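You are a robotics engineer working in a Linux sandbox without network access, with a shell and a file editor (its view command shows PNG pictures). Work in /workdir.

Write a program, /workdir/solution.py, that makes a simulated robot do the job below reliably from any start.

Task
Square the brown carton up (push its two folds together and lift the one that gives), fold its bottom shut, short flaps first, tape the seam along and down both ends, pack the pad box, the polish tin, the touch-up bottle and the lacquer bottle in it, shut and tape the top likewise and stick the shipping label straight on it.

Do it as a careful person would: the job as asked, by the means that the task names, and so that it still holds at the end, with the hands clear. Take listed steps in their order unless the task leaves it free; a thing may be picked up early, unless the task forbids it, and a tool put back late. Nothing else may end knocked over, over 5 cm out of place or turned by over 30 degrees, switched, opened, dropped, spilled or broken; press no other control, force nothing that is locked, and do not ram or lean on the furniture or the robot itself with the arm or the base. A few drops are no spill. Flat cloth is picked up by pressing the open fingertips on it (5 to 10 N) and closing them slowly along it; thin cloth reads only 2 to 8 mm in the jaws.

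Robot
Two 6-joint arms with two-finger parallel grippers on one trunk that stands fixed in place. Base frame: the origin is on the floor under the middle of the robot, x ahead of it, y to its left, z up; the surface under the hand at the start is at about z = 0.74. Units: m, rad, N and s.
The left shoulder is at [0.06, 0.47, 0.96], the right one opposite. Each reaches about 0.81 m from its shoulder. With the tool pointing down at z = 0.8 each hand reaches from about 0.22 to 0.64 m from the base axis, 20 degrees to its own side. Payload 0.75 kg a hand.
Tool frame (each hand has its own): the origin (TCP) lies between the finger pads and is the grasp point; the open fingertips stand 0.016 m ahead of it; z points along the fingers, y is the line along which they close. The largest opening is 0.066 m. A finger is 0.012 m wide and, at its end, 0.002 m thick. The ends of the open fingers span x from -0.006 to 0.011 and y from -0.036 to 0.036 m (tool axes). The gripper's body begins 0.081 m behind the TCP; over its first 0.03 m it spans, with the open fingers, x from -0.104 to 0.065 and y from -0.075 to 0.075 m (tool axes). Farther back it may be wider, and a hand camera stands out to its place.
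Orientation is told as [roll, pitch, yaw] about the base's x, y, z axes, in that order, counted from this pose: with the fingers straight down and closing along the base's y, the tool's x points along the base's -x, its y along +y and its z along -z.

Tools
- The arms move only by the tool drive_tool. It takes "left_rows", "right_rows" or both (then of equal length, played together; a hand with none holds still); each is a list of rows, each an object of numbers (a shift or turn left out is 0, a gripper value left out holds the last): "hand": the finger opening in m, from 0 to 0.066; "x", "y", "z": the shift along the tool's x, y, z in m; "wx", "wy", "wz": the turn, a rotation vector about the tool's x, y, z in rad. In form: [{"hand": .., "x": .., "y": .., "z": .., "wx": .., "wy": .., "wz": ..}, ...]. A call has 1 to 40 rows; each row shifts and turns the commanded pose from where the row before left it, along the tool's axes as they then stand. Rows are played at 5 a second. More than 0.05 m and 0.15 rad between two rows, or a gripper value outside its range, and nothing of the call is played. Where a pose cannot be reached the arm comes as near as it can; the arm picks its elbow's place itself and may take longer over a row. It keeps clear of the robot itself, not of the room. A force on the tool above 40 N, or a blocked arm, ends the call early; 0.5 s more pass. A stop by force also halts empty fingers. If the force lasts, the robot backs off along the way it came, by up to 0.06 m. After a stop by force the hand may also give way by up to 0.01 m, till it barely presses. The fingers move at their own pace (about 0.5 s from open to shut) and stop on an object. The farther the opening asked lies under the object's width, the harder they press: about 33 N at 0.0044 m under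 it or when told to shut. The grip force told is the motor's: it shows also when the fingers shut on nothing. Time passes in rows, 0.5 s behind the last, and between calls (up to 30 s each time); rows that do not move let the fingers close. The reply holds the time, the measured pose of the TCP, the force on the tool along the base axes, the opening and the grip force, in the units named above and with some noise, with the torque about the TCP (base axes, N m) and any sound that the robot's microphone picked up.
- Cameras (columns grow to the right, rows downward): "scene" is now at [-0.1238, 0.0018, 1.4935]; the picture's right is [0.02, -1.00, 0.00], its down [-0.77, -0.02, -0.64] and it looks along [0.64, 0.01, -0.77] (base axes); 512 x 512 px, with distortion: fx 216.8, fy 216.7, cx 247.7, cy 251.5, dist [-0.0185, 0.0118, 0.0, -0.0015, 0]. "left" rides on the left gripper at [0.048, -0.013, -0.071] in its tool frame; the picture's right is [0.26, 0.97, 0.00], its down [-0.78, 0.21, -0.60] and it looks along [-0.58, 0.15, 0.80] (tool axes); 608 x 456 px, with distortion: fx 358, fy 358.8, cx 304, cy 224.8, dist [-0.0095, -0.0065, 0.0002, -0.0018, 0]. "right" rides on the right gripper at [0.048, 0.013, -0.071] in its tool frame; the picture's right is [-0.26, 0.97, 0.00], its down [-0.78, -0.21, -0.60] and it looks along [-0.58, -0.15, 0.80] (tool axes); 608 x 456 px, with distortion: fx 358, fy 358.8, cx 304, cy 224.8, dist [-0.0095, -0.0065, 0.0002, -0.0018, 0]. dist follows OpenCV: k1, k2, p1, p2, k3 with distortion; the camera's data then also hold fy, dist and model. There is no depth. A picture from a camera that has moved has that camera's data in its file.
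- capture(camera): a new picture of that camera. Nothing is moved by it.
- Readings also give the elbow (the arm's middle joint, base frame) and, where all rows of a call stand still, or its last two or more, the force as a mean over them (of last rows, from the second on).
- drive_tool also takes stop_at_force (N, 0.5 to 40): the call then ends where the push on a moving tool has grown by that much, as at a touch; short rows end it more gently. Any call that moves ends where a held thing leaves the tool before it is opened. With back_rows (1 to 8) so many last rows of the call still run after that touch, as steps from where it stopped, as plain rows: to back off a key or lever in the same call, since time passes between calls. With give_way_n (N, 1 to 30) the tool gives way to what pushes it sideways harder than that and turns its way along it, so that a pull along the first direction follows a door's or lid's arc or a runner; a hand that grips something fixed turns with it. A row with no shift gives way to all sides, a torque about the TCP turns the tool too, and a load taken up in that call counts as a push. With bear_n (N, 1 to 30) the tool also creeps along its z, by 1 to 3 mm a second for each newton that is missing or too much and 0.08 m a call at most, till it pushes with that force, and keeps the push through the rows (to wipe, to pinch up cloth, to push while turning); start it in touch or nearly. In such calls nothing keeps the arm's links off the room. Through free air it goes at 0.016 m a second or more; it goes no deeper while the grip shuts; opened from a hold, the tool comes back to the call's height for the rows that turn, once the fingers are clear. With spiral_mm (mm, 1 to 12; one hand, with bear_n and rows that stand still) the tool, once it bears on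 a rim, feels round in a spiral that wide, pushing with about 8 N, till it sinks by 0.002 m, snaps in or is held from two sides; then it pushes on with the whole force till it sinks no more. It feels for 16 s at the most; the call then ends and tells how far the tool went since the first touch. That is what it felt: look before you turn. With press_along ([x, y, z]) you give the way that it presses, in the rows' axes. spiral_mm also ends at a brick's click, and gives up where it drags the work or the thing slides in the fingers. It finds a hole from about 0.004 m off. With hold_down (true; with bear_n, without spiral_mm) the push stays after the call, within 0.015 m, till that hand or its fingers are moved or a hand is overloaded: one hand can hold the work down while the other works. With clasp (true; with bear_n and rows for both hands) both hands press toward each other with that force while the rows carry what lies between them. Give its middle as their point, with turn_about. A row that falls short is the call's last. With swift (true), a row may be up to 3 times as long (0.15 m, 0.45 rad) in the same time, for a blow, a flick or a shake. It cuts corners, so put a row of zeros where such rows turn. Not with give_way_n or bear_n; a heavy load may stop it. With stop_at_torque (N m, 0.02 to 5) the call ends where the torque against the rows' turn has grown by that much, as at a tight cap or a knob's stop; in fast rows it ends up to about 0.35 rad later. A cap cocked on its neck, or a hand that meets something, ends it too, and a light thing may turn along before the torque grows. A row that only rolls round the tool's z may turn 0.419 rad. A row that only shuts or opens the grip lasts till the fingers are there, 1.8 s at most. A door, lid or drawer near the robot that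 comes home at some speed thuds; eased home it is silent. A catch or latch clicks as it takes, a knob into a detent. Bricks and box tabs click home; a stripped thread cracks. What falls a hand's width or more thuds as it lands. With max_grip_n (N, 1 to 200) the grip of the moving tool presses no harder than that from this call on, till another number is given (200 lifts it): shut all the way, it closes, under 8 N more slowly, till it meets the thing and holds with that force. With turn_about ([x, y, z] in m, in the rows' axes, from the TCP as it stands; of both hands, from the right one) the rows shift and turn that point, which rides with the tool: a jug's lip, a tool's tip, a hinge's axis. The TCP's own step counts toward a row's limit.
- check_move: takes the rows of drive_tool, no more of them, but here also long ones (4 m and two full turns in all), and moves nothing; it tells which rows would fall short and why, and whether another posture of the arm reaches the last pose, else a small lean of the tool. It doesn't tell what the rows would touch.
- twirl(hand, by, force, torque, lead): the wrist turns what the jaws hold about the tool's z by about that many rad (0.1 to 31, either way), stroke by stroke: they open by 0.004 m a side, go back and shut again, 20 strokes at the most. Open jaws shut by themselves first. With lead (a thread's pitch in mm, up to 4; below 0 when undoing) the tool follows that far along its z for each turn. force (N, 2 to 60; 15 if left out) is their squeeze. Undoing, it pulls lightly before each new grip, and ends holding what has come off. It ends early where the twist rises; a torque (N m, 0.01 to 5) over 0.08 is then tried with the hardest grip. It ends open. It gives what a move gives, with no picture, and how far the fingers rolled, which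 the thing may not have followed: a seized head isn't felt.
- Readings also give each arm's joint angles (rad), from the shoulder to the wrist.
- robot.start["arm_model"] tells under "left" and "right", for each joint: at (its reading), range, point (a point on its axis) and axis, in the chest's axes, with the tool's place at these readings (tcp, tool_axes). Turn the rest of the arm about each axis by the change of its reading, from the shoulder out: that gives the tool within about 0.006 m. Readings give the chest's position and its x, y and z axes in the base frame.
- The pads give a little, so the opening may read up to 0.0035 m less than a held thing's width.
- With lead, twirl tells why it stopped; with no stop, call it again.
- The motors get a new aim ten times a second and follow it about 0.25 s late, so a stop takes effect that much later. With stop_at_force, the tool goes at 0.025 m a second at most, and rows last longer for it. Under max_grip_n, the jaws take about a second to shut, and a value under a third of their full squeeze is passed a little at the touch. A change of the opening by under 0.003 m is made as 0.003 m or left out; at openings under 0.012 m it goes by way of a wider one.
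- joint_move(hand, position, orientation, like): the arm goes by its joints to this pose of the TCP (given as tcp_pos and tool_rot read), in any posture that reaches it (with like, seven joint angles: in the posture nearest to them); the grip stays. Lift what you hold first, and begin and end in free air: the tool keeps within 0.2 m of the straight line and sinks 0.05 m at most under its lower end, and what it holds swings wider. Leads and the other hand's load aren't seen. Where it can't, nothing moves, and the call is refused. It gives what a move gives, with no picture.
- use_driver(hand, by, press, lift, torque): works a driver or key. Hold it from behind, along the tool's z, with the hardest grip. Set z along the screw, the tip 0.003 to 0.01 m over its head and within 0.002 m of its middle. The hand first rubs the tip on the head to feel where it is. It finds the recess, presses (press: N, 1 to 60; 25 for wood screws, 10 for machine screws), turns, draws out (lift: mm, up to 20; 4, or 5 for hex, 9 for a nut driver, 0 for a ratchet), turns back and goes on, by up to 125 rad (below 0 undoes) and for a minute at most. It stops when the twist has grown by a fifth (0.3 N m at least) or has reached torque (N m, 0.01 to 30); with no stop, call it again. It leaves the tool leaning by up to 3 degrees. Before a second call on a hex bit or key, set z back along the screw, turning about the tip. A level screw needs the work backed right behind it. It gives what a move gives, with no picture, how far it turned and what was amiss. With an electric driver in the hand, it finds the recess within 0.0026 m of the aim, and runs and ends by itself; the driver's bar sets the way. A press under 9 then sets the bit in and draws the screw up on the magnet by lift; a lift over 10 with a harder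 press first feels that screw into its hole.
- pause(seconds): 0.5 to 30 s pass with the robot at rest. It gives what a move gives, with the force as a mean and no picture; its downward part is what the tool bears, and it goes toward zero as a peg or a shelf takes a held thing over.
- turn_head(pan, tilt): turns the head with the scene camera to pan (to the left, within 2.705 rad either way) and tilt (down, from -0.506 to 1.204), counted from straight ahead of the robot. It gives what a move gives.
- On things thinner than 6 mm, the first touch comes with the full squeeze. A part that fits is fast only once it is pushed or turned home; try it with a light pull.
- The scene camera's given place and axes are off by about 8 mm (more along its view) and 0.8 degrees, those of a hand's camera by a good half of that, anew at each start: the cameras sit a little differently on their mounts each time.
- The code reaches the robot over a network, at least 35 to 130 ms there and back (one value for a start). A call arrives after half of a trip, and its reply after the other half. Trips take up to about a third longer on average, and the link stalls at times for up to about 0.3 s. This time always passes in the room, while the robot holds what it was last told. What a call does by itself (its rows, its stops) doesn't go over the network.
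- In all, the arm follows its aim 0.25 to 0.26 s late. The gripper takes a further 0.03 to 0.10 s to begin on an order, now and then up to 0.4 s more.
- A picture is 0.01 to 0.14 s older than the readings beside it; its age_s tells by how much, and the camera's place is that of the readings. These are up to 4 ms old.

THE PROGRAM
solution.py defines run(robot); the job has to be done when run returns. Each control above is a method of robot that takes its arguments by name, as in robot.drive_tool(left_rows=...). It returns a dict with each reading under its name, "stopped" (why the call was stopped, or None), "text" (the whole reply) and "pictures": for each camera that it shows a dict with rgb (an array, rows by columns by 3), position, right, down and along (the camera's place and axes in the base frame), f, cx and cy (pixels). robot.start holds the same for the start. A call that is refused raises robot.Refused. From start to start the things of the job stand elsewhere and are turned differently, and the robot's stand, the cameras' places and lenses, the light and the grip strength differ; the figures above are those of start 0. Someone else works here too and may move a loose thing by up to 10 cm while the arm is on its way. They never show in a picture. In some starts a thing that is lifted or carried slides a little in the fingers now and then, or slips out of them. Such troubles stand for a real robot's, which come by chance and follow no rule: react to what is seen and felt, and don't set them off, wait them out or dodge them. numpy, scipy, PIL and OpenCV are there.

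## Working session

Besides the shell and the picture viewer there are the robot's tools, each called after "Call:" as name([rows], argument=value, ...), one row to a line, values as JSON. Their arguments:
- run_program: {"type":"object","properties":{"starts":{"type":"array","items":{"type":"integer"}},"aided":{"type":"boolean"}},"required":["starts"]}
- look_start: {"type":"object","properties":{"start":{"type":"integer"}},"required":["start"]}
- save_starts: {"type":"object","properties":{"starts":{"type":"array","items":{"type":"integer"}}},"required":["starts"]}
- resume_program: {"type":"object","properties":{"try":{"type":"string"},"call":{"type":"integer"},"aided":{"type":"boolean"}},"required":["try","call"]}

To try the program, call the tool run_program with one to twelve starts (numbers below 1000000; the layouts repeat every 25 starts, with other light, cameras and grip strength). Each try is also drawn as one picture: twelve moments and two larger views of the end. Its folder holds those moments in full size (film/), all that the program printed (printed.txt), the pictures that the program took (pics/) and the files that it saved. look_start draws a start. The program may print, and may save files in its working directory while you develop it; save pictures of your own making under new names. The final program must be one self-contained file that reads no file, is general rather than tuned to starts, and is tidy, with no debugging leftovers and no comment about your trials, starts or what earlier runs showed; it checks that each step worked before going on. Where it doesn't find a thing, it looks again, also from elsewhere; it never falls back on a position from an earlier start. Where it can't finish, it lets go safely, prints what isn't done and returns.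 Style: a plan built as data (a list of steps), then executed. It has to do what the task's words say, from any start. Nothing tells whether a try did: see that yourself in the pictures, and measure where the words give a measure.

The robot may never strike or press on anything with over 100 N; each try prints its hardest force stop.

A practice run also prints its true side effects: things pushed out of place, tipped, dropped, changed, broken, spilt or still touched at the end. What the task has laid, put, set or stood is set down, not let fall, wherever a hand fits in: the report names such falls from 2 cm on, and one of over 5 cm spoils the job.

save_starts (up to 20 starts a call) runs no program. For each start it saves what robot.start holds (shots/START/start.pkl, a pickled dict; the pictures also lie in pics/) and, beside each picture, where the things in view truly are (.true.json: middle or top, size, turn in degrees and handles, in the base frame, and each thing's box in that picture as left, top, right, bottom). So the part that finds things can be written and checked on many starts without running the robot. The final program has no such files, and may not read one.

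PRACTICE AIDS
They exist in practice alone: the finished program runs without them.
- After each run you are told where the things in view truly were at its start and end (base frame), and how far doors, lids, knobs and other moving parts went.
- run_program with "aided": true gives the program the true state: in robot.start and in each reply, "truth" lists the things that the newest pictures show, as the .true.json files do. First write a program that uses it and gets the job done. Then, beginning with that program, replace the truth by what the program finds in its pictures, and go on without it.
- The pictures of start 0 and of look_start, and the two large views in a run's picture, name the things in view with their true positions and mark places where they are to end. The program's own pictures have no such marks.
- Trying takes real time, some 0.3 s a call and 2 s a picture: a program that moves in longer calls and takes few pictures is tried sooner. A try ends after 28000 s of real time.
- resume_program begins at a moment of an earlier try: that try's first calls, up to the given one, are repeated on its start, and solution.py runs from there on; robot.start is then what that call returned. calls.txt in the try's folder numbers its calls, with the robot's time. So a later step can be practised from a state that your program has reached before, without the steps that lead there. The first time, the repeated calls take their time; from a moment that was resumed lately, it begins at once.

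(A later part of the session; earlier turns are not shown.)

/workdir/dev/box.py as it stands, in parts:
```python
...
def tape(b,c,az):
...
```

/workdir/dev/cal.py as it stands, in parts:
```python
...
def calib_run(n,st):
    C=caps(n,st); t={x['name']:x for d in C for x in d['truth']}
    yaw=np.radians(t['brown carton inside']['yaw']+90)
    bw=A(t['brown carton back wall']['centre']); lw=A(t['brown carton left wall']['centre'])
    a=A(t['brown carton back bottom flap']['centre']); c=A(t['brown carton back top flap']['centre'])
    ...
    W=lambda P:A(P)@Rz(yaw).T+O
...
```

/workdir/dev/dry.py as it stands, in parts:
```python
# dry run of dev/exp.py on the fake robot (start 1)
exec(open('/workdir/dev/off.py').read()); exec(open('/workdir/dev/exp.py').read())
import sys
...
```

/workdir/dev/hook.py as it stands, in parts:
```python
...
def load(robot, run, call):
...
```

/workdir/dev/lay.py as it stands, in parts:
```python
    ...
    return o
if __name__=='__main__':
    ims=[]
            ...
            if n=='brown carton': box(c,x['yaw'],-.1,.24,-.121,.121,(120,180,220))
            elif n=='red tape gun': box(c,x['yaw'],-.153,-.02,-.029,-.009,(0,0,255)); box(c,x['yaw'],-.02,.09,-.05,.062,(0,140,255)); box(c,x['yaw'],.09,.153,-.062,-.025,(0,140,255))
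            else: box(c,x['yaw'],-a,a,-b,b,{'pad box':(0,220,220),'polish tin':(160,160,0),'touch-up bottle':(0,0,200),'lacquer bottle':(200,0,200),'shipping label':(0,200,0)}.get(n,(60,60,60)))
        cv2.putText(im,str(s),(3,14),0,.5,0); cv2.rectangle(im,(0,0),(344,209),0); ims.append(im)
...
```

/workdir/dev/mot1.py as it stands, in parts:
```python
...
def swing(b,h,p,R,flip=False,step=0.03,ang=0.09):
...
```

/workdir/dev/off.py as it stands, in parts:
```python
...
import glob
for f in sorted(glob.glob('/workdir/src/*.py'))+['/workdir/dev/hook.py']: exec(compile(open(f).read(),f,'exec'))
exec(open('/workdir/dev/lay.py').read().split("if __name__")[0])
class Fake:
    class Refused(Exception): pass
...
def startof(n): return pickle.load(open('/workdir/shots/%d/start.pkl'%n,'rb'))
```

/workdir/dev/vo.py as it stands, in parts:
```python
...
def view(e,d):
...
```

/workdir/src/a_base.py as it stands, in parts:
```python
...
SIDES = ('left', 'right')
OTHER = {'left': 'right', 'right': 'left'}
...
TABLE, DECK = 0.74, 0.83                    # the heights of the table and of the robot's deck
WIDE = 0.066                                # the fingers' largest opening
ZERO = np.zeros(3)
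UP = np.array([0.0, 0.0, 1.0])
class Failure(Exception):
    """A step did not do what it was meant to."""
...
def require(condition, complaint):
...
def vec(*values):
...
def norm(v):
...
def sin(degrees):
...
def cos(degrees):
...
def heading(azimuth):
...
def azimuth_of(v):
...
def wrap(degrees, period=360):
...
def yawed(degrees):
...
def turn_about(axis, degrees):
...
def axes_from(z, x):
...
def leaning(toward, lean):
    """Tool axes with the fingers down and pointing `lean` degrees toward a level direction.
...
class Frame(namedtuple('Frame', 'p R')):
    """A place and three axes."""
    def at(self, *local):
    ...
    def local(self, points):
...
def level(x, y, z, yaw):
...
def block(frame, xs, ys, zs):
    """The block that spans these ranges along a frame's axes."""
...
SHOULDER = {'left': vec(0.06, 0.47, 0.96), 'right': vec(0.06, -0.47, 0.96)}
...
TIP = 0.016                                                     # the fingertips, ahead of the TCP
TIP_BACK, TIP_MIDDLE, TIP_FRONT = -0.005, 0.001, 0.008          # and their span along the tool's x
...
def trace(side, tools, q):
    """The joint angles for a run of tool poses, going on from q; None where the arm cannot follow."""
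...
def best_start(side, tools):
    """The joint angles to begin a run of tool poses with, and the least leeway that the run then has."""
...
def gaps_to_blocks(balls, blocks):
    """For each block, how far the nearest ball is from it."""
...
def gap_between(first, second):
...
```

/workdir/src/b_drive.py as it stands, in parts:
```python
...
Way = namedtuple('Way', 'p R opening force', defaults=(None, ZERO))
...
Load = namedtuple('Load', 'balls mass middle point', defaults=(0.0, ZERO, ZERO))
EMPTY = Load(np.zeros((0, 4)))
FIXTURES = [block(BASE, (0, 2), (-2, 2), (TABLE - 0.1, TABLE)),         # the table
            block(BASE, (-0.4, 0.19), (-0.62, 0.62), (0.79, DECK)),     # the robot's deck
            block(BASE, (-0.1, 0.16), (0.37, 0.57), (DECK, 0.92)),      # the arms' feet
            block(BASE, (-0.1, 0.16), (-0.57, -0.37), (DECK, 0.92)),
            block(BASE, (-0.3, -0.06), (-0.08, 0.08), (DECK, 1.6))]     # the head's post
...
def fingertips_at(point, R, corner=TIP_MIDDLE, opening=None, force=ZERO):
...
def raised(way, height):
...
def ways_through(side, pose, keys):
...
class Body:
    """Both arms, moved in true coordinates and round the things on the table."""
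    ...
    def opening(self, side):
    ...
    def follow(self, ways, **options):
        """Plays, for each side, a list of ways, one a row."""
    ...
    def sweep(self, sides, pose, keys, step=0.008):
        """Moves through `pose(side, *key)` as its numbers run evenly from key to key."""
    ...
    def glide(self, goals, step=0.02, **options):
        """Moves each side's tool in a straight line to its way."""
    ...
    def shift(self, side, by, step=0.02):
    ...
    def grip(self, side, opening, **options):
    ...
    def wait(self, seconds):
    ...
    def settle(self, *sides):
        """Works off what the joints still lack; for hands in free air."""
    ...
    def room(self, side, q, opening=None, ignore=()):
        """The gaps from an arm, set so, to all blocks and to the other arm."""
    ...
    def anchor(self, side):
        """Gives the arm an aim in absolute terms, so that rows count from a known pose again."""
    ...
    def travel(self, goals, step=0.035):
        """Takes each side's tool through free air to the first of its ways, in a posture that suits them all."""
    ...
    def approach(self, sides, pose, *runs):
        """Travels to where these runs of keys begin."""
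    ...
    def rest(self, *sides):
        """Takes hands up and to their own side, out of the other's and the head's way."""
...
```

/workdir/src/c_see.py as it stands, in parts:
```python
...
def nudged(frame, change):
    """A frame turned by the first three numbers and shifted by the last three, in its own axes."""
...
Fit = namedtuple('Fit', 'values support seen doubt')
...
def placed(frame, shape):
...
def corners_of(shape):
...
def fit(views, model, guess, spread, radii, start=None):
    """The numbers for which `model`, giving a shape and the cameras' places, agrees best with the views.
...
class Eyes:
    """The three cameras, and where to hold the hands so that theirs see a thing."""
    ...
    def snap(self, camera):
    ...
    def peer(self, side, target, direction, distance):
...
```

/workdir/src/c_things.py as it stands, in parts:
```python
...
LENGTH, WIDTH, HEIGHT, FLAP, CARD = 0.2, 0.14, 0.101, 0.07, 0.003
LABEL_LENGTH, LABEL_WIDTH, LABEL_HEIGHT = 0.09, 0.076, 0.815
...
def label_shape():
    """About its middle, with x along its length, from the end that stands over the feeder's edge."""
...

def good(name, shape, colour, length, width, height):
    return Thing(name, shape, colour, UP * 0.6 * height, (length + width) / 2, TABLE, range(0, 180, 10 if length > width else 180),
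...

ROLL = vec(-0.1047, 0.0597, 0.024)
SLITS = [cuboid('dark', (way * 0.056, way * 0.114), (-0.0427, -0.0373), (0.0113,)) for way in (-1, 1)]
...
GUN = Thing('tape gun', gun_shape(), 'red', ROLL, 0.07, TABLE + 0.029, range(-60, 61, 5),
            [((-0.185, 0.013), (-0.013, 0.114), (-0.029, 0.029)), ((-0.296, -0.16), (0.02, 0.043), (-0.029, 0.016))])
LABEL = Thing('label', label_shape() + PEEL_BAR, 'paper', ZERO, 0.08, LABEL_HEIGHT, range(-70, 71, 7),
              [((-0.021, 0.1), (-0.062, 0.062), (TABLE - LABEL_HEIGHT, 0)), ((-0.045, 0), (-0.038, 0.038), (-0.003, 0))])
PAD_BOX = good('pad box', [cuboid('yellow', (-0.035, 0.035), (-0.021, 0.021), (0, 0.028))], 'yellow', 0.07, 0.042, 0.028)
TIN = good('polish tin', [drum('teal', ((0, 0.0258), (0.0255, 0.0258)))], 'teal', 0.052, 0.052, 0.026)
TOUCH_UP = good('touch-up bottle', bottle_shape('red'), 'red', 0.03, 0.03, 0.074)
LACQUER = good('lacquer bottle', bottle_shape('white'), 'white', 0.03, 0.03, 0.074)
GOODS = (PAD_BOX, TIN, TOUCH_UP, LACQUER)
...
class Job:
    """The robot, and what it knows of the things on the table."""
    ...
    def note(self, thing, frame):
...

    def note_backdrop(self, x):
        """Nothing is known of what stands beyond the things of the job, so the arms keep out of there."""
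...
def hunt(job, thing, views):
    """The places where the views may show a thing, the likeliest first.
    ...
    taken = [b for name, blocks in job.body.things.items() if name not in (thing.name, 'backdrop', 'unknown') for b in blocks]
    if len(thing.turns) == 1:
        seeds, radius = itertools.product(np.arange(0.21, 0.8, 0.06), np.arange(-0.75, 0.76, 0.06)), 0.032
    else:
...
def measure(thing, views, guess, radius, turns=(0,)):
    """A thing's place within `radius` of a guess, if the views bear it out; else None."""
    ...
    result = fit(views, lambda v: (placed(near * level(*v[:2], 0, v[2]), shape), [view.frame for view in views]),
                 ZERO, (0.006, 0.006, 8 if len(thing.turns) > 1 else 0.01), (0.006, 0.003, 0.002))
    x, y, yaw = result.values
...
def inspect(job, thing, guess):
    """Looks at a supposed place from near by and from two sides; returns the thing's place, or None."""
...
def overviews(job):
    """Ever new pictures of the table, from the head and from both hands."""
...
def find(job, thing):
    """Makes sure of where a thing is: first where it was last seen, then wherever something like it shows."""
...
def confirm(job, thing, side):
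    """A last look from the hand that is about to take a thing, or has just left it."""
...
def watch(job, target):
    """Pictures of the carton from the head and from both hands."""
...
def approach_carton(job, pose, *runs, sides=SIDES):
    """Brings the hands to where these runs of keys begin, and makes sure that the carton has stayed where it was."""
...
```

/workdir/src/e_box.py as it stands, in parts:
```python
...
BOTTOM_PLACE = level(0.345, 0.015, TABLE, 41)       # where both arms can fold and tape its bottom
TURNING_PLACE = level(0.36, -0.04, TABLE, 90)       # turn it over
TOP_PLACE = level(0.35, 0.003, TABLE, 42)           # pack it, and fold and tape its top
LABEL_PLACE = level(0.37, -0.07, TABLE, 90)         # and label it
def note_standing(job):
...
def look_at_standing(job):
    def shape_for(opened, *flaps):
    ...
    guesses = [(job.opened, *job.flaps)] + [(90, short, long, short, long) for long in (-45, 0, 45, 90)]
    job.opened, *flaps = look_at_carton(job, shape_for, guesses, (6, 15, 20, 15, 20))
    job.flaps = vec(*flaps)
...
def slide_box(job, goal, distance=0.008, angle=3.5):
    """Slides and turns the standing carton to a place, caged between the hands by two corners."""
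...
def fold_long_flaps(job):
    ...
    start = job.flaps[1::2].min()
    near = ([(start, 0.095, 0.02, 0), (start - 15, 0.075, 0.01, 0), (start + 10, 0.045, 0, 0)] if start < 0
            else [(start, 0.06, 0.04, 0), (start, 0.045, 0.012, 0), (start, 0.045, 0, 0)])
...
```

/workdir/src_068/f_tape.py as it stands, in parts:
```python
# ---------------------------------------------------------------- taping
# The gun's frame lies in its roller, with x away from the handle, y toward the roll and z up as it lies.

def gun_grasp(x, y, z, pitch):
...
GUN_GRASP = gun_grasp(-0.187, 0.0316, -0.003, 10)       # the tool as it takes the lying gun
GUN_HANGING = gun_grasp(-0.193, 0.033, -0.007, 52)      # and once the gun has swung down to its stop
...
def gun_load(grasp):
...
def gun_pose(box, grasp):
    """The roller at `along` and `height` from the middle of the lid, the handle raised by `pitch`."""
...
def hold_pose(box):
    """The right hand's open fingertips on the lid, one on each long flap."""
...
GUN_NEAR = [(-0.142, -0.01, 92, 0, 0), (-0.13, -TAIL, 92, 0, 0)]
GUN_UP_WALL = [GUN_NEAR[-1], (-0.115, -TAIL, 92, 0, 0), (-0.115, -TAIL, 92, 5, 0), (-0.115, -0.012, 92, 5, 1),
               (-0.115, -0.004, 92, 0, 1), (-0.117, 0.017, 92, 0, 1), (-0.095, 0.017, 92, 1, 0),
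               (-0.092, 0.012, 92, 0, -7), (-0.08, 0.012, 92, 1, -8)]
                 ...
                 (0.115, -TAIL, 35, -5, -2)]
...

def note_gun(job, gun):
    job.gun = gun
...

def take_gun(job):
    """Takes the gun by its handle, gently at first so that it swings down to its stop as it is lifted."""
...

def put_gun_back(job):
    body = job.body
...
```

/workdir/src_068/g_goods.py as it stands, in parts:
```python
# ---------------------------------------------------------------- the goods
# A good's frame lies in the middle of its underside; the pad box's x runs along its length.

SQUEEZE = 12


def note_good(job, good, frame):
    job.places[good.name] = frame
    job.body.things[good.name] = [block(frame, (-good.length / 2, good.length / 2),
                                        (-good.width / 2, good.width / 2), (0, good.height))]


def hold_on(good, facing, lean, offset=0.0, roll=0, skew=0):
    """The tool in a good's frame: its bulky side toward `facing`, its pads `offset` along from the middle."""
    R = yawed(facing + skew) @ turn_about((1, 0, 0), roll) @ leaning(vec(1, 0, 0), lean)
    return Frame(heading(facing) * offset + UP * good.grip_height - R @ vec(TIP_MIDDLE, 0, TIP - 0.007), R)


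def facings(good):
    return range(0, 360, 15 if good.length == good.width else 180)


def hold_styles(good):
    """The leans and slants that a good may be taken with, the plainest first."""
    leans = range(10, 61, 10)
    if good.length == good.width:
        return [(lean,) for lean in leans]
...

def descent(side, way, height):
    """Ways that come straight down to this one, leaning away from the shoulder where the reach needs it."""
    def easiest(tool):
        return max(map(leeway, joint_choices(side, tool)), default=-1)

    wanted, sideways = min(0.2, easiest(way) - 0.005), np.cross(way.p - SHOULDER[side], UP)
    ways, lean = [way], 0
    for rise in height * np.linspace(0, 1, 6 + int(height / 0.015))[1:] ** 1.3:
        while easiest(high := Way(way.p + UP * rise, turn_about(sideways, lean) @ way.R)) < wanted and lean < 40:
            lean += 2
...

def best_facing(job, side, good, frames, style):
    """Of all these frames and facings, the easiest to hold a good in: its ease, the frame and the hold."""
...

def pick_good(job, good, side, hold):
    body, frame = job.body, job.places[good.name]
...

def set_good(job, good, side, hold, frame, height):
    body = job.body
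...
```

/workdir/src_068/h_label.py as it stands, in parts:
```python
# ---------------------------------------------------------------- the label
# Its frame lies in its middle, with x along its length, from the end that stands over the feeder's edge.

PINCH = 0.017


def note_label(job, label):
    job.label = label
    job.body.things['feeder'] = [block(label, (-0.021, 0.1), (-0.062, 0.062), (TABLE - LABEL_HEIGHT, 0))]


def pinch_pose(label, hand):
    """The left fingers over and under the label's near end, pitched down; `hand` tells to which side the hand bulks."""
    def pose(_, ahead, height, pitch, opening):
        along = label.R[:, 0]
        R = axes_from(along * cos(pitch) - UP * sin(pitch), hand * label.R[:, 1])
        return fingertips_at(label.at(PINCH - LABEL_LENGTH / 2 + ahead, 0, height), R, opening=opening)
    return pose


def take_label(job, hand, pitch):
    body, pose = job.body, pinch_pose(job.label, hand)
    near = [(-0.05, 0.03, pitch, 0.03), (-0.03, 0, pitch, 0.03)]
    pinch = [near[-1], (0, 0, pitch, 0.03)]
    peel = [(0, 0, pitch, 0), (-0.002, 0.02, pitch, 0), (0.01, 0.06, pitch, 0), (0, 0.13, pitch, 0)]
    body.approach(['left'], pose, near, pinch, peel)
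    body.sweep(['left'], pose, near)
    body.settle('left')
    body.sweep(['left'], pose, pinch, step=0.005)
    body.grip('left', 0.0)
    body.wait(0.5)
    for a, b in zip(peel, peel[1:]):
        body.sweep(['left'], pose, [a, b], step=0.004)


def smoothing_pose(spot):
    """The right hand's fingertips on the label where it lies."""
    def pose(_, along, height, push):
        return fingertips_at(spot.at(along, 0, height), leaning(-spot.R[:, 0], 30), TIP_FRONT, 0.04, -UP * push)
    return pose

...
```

```bash
cd /workdir && python - <<'EOF'
s=open('src/e_box.py').read().replace("(start + 10, 0.045, 0, 0)]","(start + 10, 0.045, 0, 2)]"); open('src/e_box.py','w').write(s)
s=open('src/f_tape.py').read()
s=s.replace("# The gun's frame lies in its roller, with x away from the handle, y toward the roll and z up as it lies.\n","")
a=s.index('def note_gun')
s=s[:a]+'''def measure_grasp(job):
    """Sees how the gun sits in the left hand."""
    body, (_, grasp) = job.body, job.held['left']
    views, tool = [job.eyes.snap(camera) for camera in ('left', 'scene')], body.tool('left')
    result = fit(views, lambda change: (placed(tool * nudged(grasp, change).inverse, GUN.shape), [view.frame for view in views]),
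                 np.zeros(6), (0.02, 0.1, 0.02, 0.006, 0.0015, 0.006), (0.02, 0.012, 0.006, 0.003, 0.002))
    require(result.support > 0.4, 'the tape gun does not sit in the hand as it should')
    grasp = nudged(grasp, result.values)
    job.held['left'], body.arms['left'].load = (GUN, grasp), gun_load(grasp)
    return grasp


def take_gun(job):
    """Takes the gun by its handle, gently at first so that it swings down to its stop as it is lifted."""
    body = job.body
    way = Way(*(find(job, GUN) * GUN_GRASP), 0.05)
    body.travel({'left': [raised(way, 0.08), way, raised(way, 0.26)]})
    confirm(job, GUN, 'left')
    body.glide({'left': raised(way, 0.03)})
    body.settle('left')
    body.glide({'left': way}, step=0.008)
    body.grip('left', 0.0, max_grip_n=12)
    body.wait(1)
    require(0.012 < body.opening('left') < 0.03, 'the fingers missed the tape gun')
    del body.things[GUN.name]
    job.held['left'] = GUN, GUN_HANGING
    body.shift('left', UP * 0.16, step=0.008)
    body.wait(1)
    body.grip('left', 0.0, max_grip_n=200)
    body.arms['left'].load, body.arms['left'].opening = gun_load(GUN_HANGING), 0.02
    body.shift('left', UP * 0.08)
    measure_grasp(job)


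def put_gun_back(job):
    """Lowers the gun onto its place, where it swings back to level between the loosened fingers."""
    body, place = job.body, job.places[GUN.name]
    way = Way(*(place * GUN_GRASP))
    body.travel({'left': [raised(way, 0.22), way]}, step=0.025)
    body.glide({'left': raised(way, 0.145)}, step=0.015)
    body.arms['left'].load = EMPTY
    body.grip('left', 0.0, max_grip_n=12)
    body.glide({'left': raised(way, 0.002)}, step=0.008)
    body.grip('left', 0.05, max_grip_n=200)
    del job.held['left']
    body.shift('left', UP * 0.08, step=0.015)
    job.note(GUN, place)


def run_gun(job, keys, step, sound, complaint):
    """Moves the gun through its keys, and listens for the tape."""
    body = job.body
    body.sounds.clear()
    body.sweep(['left'], gun_pose(job.carton, job.held['left'][1]), keys, step=step)
    require(sound in body.sounds, complaint)


def lay_tape(job):
    """One strip: up the near end wall, along the seam and down the far one, while the right hand holds the lid."""
    body, hold = job.body, hold_pose(job.carton)
    approach_carton(job, gun_pose(job.carton, job.held['left'][1]), GUN_KEYS, sides=['left'])
    gun = gun_pose(job.carton, measure_grasp(job))
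    body.sweep(['left'], gun, GUN_NEAR)
    body.settle('left')
    body.approach(['right'], hold, HOLD_KEYS)
    body.sweep(['right'], hold, HOLD_FAR, step=0.005)
    run_gun(job, GUN_UP_WALL, 0.005, 'rip', 'the tape does not take on the near end')
    body.sweep(['right'], hold, HOLD_ASIDE, step=0.015)
    run_gun(job, GUN_ALONG, 0.006, 'rip', 'the tape does not run along the seam')
    body.sweep(['right'], hold, HOLD_NEAR, step=0.012)
    run_gun(job, GUN_DOWN_WALL, 0.005, 'rip', 'the tape does not take on the far end')
    run_gun(job, GUN_CUT + GUN_AWAY, 0.006, 'snap', 'the tape is not cut')
    body.sweep(['right'], hold, HOLD_AWAY, step=0.015)


def tape_seam(job, place):
    slide_box(job, place, 0.012, 5)
    job.body.rest('right')
    take_gun(job)
    lay_tape(job)
    job.flaps[1::2] = 90
    note_standing(job)
    put_gun_back(job)
    look_at_standing(job)
    require(job.flaps[1::2].min() > 70, 'the tape does not hold the flaps down')


'''
open('src/f_tape.py','w').write(s)

s=open('src/g_goods.py').read()
a=s.index('def descent'); b=s.index('def best_facing')
s='''# ---------------------------------------------------------------- the goods

SQUEEZE = 12
PARKING = [(0.5, -0.49), (0.41, -0.55), (0.5, -0.61), (0.41, -0.67), (0.59, -0.55), (0.5, -0.72)]

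# A good's place in the carton: along and across the seam, the floor's height there, and how the hand holds it.
Berth = namedtuple('Berth', 'along across floor facing style')


def hold_on(good, facing, lean, offset=0.0, roll=0, skew=0):
    """The tool in a good's frame: its bulky side toward `facing`, its pads `offset` along from the middle."""
    R = yawed(facing + skew) @ turn_about((1, 0, 0), roll) @ leaning(vec(1, 0, 0), lean)
    height = min(good.spans[0][2][1] - 0.009, 0.054)
    return Frame(heading(facing) * offset + UP * height - R @ vec(TIP_MIDDLE, 0, TIP - 0.007), R)


def hold_styles(good):
    """The leans and slants that a good may be taken with, the plainest first."""
    leans = range(10, 61, 10)
    if is_round(good):
        return [(lean,) for lean in leans]
    styles = itertools.product((0, *leans), (0, -0.015, -0.025), (0, -8, 8, -16, 16), (0, -10, 10, -20, 20))
    return sorted(styles, key=lambda style: np.abs(style) @ (0.5, 800, 2.5, 2))


'''+s[a:b]+'''def easiest(job, side, good, options):
    """Of these frames and holds for a good, the pair that an arm manages best; or None."""
    rated = [(ease, option) for option in options if (ease := ease_of(job, side, option[0] * option[1], [good.name]))]
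    return max(rated, key=lambda pair: pair[0])[1] if rated else None


def hold_for(job, side, good, frame, style):
    option = easiest(job, side, good, [(frame, hold_on(good, facing, *style))
                                       for facing in range(0, 360, 15 if is_round(good) else 180)])
    return option and option[1]


def plan_carry(job, side, good, goals):
    """A hold that an arm can take a good with, and the first of the lists of goals that it can then set it on; or None."""
    for style in hold_styles(good):
        hold = hold_for(job, side, good, job.places[good.name], style)
        for frames in goals if hold else ():
            option = easiest(job, side, good, [(frame, hold) for frame in frames])
            if option:
                return good, side, hold, option[0]
    return None


def parking_goals(job, good):
    """The free places beside the right arm; the pad box is to point to the shoulder, so that it is easily taken again."""
    goals = []
    for x, y in PARKING:
        if all(norm(job.places[other.name].p[:2] - (x, y)) > 0.09 for other in GOODS if other is not good):
            outward = azimuth_of(vec(x, y, 0) - SHOULDER['right'])
            turns = range(0, 360, 15) if is_round(good) else (0, -20, 20, 180, 160, 200)
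            goals.append([level(x, y, TABLE, outward + angle) for angle in turns])
    return goals


def relay_goals(job, good):
    """Places on the flat carton from where the right arm can take a good on."""
    spots = [job.carton * level(x, y, 4 * CARD + 0.0005, 0) for x, y in ((0.02, -0.12), (0.07, -0.15), (-0.03, -0.1))]
    return [[frame for angle in range(0, 360, 15) if is_round(good) or hold_for(job, 'right', good, frame, (10,))
             for frame in [spot * level(0, 0, 0, angle)]] for spot in spots]


def pick_good(job, good, side, hold):
    body, (length, width, height) = job.body, np.ptp(good.spans[0], axis=1)
    ways = descent(side, Way(*(job.places[good.name] * hold)), 0.06)
    body.travel({side: [ways[0]._replace(opening=WIDE)] + ways[1:]})
    ways = descent(side, Way(*(confirm(job, good, side) * hold)), 0.06)
    body.follow({side: [way._replace(opening=min(WIDE, width + 0.03)) for way in ways[:4]]})
    body.settle(side)
    body.follow({side: ways[4:]})
    body.grip(side, 0.0, max_grip_n=SQUEEZE)
    body.wait(0.5)
    require(-0.007 < body.opening(side) - width < 0.012, f'the fingers missed the {good.name}')
    del body.things[good.name]
    job.held[side] = good, hold
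    body.arms[side].load = Load(np.array([[*hold.local(UP * height / 2), norm((length, height)) / 2]]))
    body.arms[side].opening = width
    body.follow({side: ways[-2::-1]})


def set_good(job, side, frame, height):
    """Sets down what a hand holds, from that height, and goes back up."""
    body, (good, hold) = job.body, job.held[side]
    ways = descent(side, raised(Way(*(frame * hold)), 0.002), height)
    body.travel({side: ways}, step=0.025)
    middle = len(ways) // 3
    body.follow({side: ways[1:middle]})
    body.settle(side)
    require(body.opening(side) > 0.012, f'the {good.name} has slipped out')
    body.follow({side: ways[middle:]})
    body.arms[side].load = EMPTY
    body.grip(side, min(WIDE, body.opening(side) + 0.014), max_grip_n=200)
    del job.held[side]
    job.note(good, frame)
    body.follow({side: ways[-2::-1]})


def carry(job, good, side, hold, goal):
    if abs(job.body.arms[OTHER[side]].way.p[1]) < 0.35:
        job.body.rest(OTHER[side])
    pick_good(job, good, side, hold)
    set_good(job, side, goal, 0.06)
    job.body.grip(side, WIDE)
    confirm(job, good, side)


def is_parked(job, good):
    return job.places[good.name].p[1] < PARKING[0][1] + 0.03


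def set_goods_aside(job, goods=GOODS):
    """Clears the middle of the table. What the right arm cannot reach, the left one hands on by way of the flat carton."""
    for good in goods:
        if good.name not in job.places:
            find(job, good)
    while waiting := [good for good in goods if not is_parked(job, good)]:
        waiting.sort(key=lambda good: norm(job.places[good.name].p - SHOULDER['right']))
        plans = itertools.chain((plan_carry(job, 'right', good, parking_goals(job, good)) for good in waiting),
                                (plan_carry(job, 'left', good, relay_goals(job, good)) for good in waiting
                                 if job.opened == 2 and job.places[good.name].p[2] == TABLE))
        plan = next(filter(None, plans), None)
        require(plan, f'the {waiting[0].name} is out of reach')
        carry(job, *plan)


def pack(job, good, berth):
    """Stands a good on the carton's floor, clear of where the flaps will swing."""
    find(job, good)
    if not hold_for(job, 'right', good, job.places[good.name], berth.style):
        set_goods_aside(job, [good])
    hold = hold_for(job, 'right', good, job.places[good.name], berth.style)
    require(hold, f'the {good.name} is out of reach')
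    look_at_standing(job)
    job.body.rest('left')
    box = job.carton
    goal = box * level(berth.along, berth.across, TABLE + berth.floor - box.p[2], berth.facing - azimuth_of(-hold.R[:, 0]))
    pick_good(job, good, 'right', hold)
    set_good(job, 'right', goal, 0.195)
    del job.body.things[good.name]
    if not measure(good, [job.eyes.peer('right', goal.at(*good.spot), -UP, 0.3)], goal, 0.02):
        strays = hunt(job, good, next(overviews(job)))
        require(not any(inspect(job, good, stray) for stray in strays[:2]), f'the {good.name} has fallen beside the carton')


'''
s=s.replace("""    return [[frame for angle in range(0, 360, 15) if is_round(good) or hold_for(job, 'right', good, frame, (10,))
             for frame in [spot * level(0, 0, 0, angle)]] for spot in spots]
""","""    goals = [[spot * level(0, 0, 0, angle) for angle in range(0, 360, 15)] for spot in spots]
    return [[frame for frame in frames if is_round(good) or hold_for(job, 'right', good, frame, (30,))] for frames in goals]
""").replace("    def easiest(tool):","    def most_leeway(tool):").replace("min(0.2, easiest(way) - 0.005)","min(0.2, most_leeway(way) - 0.005)").replace("while easiest(high","while most_leeway(high")
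open('src/g_goods.py','w').write(s)
s=open('src/c_things.py').read()
s=s.replace("ROLL = vec","def is_round(thing):\n    return len(thing.turns) == 1\n\n\nROLL = vec",1).replace("if len(thing.turns) == 1:\n        seeds","if is_round(thing):\n        seeds").replace("8 if len(thing.turns) > 1 else 0.01","0.01 if is_round(thing) else 8").replace("def good(name","def upright(name").replace("= good('","= upright('")
open('src/c_things.py','w').write(s)

open('src/h_label.py','w').write('''# ---------------------------------------------------------------- the label

PINCH = 0.017 - LABEL_LENGTH / 2        # where along the label the fingertips hold it
LABEL_SPOT = level(0, -0.02, CARD, 180)  # its place on the lid: along the seam, and over the tape's edge


def pinch_pose(label, skew):
    """The left fingers over and under the label's near end, pitched down."""
    def pose(_, ahead, height, pitch, opening):
        axes = label.R @ yawed(skew)
        R = axes_from(axes[:, 0] * cos(pitch) - UP * sin(pitch), -axes[:, 1])
        return fingertips_at(label.at(PINCH + ahead, 0, height), R, opening=opening)
    return pose


def peeling_keys(pitch):
    return ([(-0.05, 0.03, pitch, 0.03), (-0.03, 0, pitch, 0.03)], [(-0.03, 0, pitch, 0.03), (0, 0, pitch, 0.03)],
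            [(0, 0, pitch, 0), (-0.002, 0.02, pitch, 0), (0.01, 0.06, pitch, 0), (0, 0.13, pitch, 0)])


def plan_pinch(job, label):
    """The flattest pitch and the least skew with which the left hand gets at the label."""
    for pitch, skew in sorted(itertools.product((25, 32, 39, 46), (0, -12, 12, -24, 24)), key=lambda o: o[0] + abs(o[1])):
        ways = ways_through('left', pinch_pose(label, skew), sum(peeling_keys(pitch), []))
        start, least = best_start('left', ways)
        if least > 0.08 and all(job.body.room('left', q, 0.03, [LABEL.name]).min() > 0.008
                                for q in trace('left', ways, start)[::6]):
            return pitch, skew
    raise Failure('the label is out of reach')


def peel_label(job):
    """Takes the label off its feeder; returns the pitch and skew of the pinch."""
    body, label = job.body, find(job, LABEL)
    pitch, skew = plan_pinch(job, label)
    pose, (near, pinch, peel) = pinch_pose(label, skew), peeling_keys(pitch)
    body.approach(['left'], pose, near, pinch, peel)
    body.sweep(['left'], pose, near)
    body.settle('left')
    body.sweep(['left'], pose, pinch, step=0.005)
    body.grip('left', 0.0)
    body.wait(0.5)
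    hold = label.inverse * body.tool('left')
    job.held['left'] = LABEL, hold
    body.arms['left'].load = Load(np.array([[*hold.local(ZERO), 0.055]]))
    body.sweep(['left'], pose, peel, step=0.004)
    return pitch, skew


def measure_label(job):
    """How the label in the left hand is shifted and turned from where it was meant to be."""
    meant, pinch = job.body.tool('left') * job.held['left'][1].inverse, Frame(vec(PINCH, 0, 0), np.eye(3))
    views = [job.eyes.peer('right', meant.p, vec(0.3, 0.6, -1), 0.27), job.eyes.snap('scene')]

    def model(values):
        drooping = pinch * Frame(ZERO, turn_about((0, 1, 0), values[3])) * pinch.inverse
        return placed(meant * drooping * level(*values[:2], 0, values[2]), label_shape()), [view.frame for view in views]

    result = fit(views, model, (0, 0, 0, 7), (0.004, 0.004, 8, 8), (0.012, 0.006, 0.003, 0.002))
    require(result.support > 0.35, 'the label has not come along')
    return level(*result.values[:2], 0, result.values[2])


def smoothing_pose(spot):
    """The right hand's fingertips on the label where it lies."""
    def pose(_, along, height, push):
        return fingertips_at(spot.at(along, 0, height), leaning(-spot.R[:, 0], 30), TIP_FRONT, 0.04, -UP * push)
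    return pose


def lay_label(job, pitch, skew):
    """Lays the label on the lid, far end first; the right hand holds that down while the left lets go, then smooths it."""
    body, spot, pitch = job.body, job.carton * LABEL_SPOT, pitch + 10
    near = [(0.018, 0.1, pitch, 0), (0.018, 0.06, pitch, 0)]
    lay = [near[-1], (0.018, 0.048, pitch, 0), (0.009, 0.035, pitch, 0), (0.004, 0.02, pitch, 0), (0.001, 0.008, pitch, 0)]
    leave = [(0.001, 0.008, pitch, 0.008), (-0.03, 0.012, pitch, 0.008), (-0.06, 0.05, pitch, 0.008)]
    hold = [(0.035, 0.05, 0), (0.035, 0.012, 0), (0.035, 0, 0), (0.035, 0, 8)]
    approach_carton(job, pinch_pose(spot, skew), near, lay, leave, sides=['left'])
    pinch, smooth = pinch_pose(spot * measure_label(job).inverse, skew), smoothing_pose(spot)
    body.sweep(['left'], pinch, near)
    body.settle('left')
    body.sweep(['left'], pinch, lay, step=0.004)
    body.arms['left'].load = EMPTY
    body.approach(['right'], smooth, hold)
    body.sweep(['right'], smooth, hold, step=0.005)
    body.grip('left', 0.008)
    del job.held['left']
    body.sweep(['left'], pinch, leave, step=0.004)
    body.rest('left')
    presses = hold[-1:]
    for before, along in itertools.pairwise(np.linspace(0.035, -0.04, 6)):
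        presses += [(before, 0, 0), (before, 0.012, 0), (along, 0.012, 0), (along, 0, 0), (along, 0, 10), (along, 0, 10)]
    body.sweep(['right'], smooth, presses + [(-0.04, 0, 0), (-0.04, 0.05, 0)])


def stick_label(job):
    slide_box(job, LABEL_PLACE, 0.015, 8)
    job.body.rest('right')
    lay_label(job, *peel_label(job))
    look_at_standing(job)
    spot = job.carton * LABEL_SPOT
    found = measure(LABEL._replace(shape=label_shape()), watch(job, spot.p), spot, 0.03, range(-30, 31, 5))
    require(found and abs(wrap(found.yaw - spot.yaw)) < 8, 'the label does not lie straight on the lid')


''')
open('src/i_plan.py','w').write('''# ---------------------------------------------------------------- the plan

Step = namedtuple('Step', 'text action arguments tries', defaults=((), 3))


def clear_hands(job):
    job.body.rest(*SIDES)


def shutting(end, place):
    return [Step(f"fold the {end}'s short flaps", fold_short_flaps),
            Step(f"fold the {end}'s long flaps", fold_long_flaps),
            Step(f'tape the {end}', tape_seam, (place,))]


PLAN = [
    Step('find the carton and calibrate on it', calibrate),
    Step('find the other things', survey),
    Step('set the goods aside', set_goods_aside, tries=6),
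    Step('draw the carton to the middle', drag_carton),
    Step('square the carton up', square_carton, tries=4),
    Step('stand it up', stand_carton_up),
    Step("spread the bottom's long flaps", flare_long_flaps, (BOTTOM_PLACE,)),
    *shutting('bottom', BOTTOM_PLACE),
    Step('turn the carton crosswise', slide_box, (TURNING_PLACE, 0.015, 6)),
    Step('turn it over', turn_box_over),
    Step("spread the top's long flaps", flare_long_flaps, (TOP_PLACE,)),
    Step('pack the pad box', pack, (PAD_BOX, Berth(0.038, 0, 0.0075, 0, (15, -0.02)))),
    Step('pack the polish tin', pack, (TIN, Berth(-0.036, 0, 0.0075, 0, (-5,)))),
    Step('pack the touch-up bottle', pack, (TOUCH_UP, Berth(-0.004, 0.043, 0.005, 90, (15,)))),
    Step('pack the lacquer bottle', pack, (LACQUER, Berth(-0.004, -0.043, 0.005, -90, (5,)))),
    *shutting('top', TOP_PLACE),
    Step('stick the label on', stick_label),
    Step('take the hands away', clear_hands),
]


def let_go(job):
    """Takes both hands off whatever they touch, and puts down what they hold."""
    body = job.body
    for side, (thing, _) in list(job.held.items()):
        if body.opening(side) < 0.008:
            del job.held[side]
            job.places.pop(thing.name, None)
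            body.arms[side].load = EMPTY
    for side, arm in body.arms.items():
        if not arm.aim_known:
            body.anchor(side)
        if side not in job.held and body.opening(side) > 0.008:
            body.grip(side, min(WIDE, body.opening(side) + 0.012), max_grip_n=200)
    ways = {side: arm.way for side, arm in body.arms.items() if body.room(side, arm.q)[:-1].min() < 0.02}
    if ways:
        body.glide(ways)
        body.glide({side: way._replace(p=way.p + UP * 0.02 - way.R[:, 2] * 0.03) for side, way in ways.items()}, step=0.008)
    for side, (thing, _) in list(job.held.items()):
        if thing is GUN:
            body.rest('right')
            put_gun_back(job)
        else:
            set_good(job, side, job.places[thing.name], 0.06)


def carry_out(job, step):
    """Tries a step till it works; tells whether it did."""
    for _ in range(step.tries):
        try:
            step.action(job, *step.arguments)
            return True
        except (Failure, job.body.robot.Refused) as trouble:
            print(f'Trying to {step.text}: {trouble}.')
        try:
            let_go(job)
        except (Failure, job.body.robot.Refused) as trouble:
            print(f'Letting go: {trouble}.')
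    return False


def run(robot):
    job = Job(robot)
    for number, step in enumerate(PLAN):
        if not carry_out(job, step):
            print('Not done:', '; '.join(later.text for later in PLAN[number:]))
            return
    print('The carton is packed, taped and labelled.')
''')
EOF
cat > dev/sim.py <<'EOF'
# offline logic test: fake kinematic robot, vision replaced by the truth; reports failures and least gaps per step
import glob,sys,pickle,time,traceback
for f in sorted(glob.glob('/workdir/src/*.py')): exec(compile(open(f).read(),f,'exec'))
exec(open('/workdir/dev/lay.py').read().split("if __name__")[0])
s_=open('/workdir/dev/off.py').read(); exec(s_[s_.index('class Fake'):])
np.set_printoptions(suppress=True,linewidth=200,precision=3)
LEAF=pickle.load(open('/workdir/dev/leaf.pkl','rb'))
def simulate(n):
    o=lay(n); F=Fake(startof(n)); job=Job(F); b=job.body; out=[]
    T={g.name:level(*o[g.name]['centre'][:2],TABLE,o[g.name]['yaw']) for g in GOODS}
    x=o.get('red tape gun',dict(centre=[.474,.363,.769],yaw=9)); T[GUN.name]=level(*x['centre'],x['yaw'])*level(.1415,-.0505,0,0)
    x=o['shipping label']; T['label']=level(*x['centre'],x['yaw']+90)
    yaw=o['brown carton inside']['yaw']+90; p=vec(*o['brown carton back wall']['centre'])+heading(yaw+90)*.14; T['carton']=level(p[0],p[1],TABLE,yaw)
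    G=globals(); G.update(ORIG)
    class V: frame=None
    Eyes.snap=lambda s,c:V(); Eyes.calibrate=lambda s,v,sh,f:(f,.9)
    G['hunt']=lambda job,th,v:[T[th.name]]
    G['measure']=lambda th,v,g,*a:T[th.name] if norm(T[th.name].p-g.p)<.03 else g
    def lac(job,shape_for,gs,sp): watch(job,job.carton.place(corners_of(shape_for(*gs[0])).mean(0))); return vec(*gs[0])
    G['look_at_carton']=lac
    G['fit']=lambda v,m,g,*a:Fit(vec(*g),.9,100,0)
    def sg(job,side,frame,h): T[job.held[side][0].name]=frame; ORIG['set_good'](job,side,frame,h); F.held[side]=0
    G['set_good']=sg
    def pg(job,good,side,hold): F.held[side]=good.spans[0][1][1]*2; ORIG['pick_good'](job,good,side,hold)
    G['pick_good']=pg
    def ca(job,good,side,hold,goal): info.append('%s:%s%d'%(good.name[:3],side[0],np.degrees(np.arccos(-hold.R[2,2])))); ORIG['carry'](job,good,side,hold,goal)
    G['carry']=ca
    def tg(job): F.held['left']=.02; ORIG['take_gun'](job); F.held['left']=0
    G['take_gun']=tg
    def pp(job,l): r=ORIG['plan_pinch'](job,l); info.append('pinch%d/%d'%r); return r
    G['plan_pinch']=pp
    class S(list):
        def __contains__(s,x): return True
    b.sounds=S(); worst={}; info=[]
    leaf=block(level(*LEAF[n][0],LEAF[n][1])*Frame(ZERO,turn_about((0,1,0),27)),(0,.01),(-.21,.21),(0,.297)) if n not in (5,6,13) else block(Frame(vec(.7,0,.74),turn_about((0,1,0),27)),(0,.01),(-.3,.3),(0,.297))
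    play=Body.play
    def spy(tracks,**k):
        L=max(map(len,tracks.values())); fn=sys._getframe(2).f_code.co_name
        for i in range(0,L,2):
            balls={s:b.arms[s].balls(*((tracks[s][min(i,len(tracks[s])-1)][:2]) if s in tracks else ())) for s in SIDES}
            names=['deck','foot','foot','post','leaf']+[k for k,bs in b.things.items() if k not in('carton','backdrop','unknown') for _ in bs]; blocks=FIXTURES[1:]+[leaf]+[x for k,bs in b.things.items() if k not in('carton','backdrop','unknown') for x in bs]
            for s in tracks:
                for nm,g in list(zip(names,gaps_to_blocks(balls[s],blocks)))+[('arm',gap_between(*balls.values()))]:
                    if nm=='foot' or (nm in (x.name for x in GOODS) and fn in('pick_good','set_good','carry')) or (nm==GUN.name and fn in('take_gun','put_gun_back','glide')) or (nm=='label' and fn=='peel_label'): continue
                    key=(cur[0],s[0],nm[:6])
                    if g<worst.get(key,LIM): worst[key]=g
        play(b,tracks,**k)
    b.play=spy; cur=['']; t0=time.time()
    for i,st in enumerate(PLAN):
        cur[0]='%d%s'%(i,st.action.__name__[:10])
        try: st.action(job,*st.arguments)
        except Failure as f:
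            out.append('FAIL %s: %s @%s'%(cur[0],f,'>'.join('%s:%d'%(x.name,x.lineno) for x in traceback.extract_tb(sys.exc_info()[2])[1:-1]))); break
    return '%2d t=%d cpu=%d %s %s | %s'%(n,F.t,time.time()-t0,' '.join(info),' '.join(out),' '.join('%s/%s/%s=%d'%(*k,v*1e3) for k,v in worst.items()))
LIM=.004
ORIG={k:globals()[k] for k in('set_good','pick_good','carry','take_gun','plan_pinch')}
if __name__=='__main__':
    from multiprocessing import Pool
    with Pool(2,maxtasksperchild=1) as p:
        for r in p.imap(simulate,[int(a) for a in sys.argv[1:]] or range(25)): print(r,flush=True)
EOF
export OMP_NUM_THREADS=1 OPENBLAS_NUM_THREADS=1; python dev/sim.py 0 1 2 3
```

```text
 0 t=1243 cpu=9 tou:r9 pol:r9 pad:r19 lac:r39 pinch25/0  | 20stick_labe/l/label=-54
 1 t=1242 cpu=10 pol:r9 tou:r9 lac:r9 pad:r50 pinch25/0  | 20stick_labe/l/label=-56
 2 t=1240 cpu=10 pol:r9 lac:r9 pad:r19 tou:r29 pinch25/0  | 20stick_labe/l/label=-54
 3 t=278 cpu=2 pol:r29 tou:l19 tou:r19 pad:l12 pad:r29 FAIL 2set_goods_: the lacquer bottle is out of reach @set_goods_aside:156 | 
```

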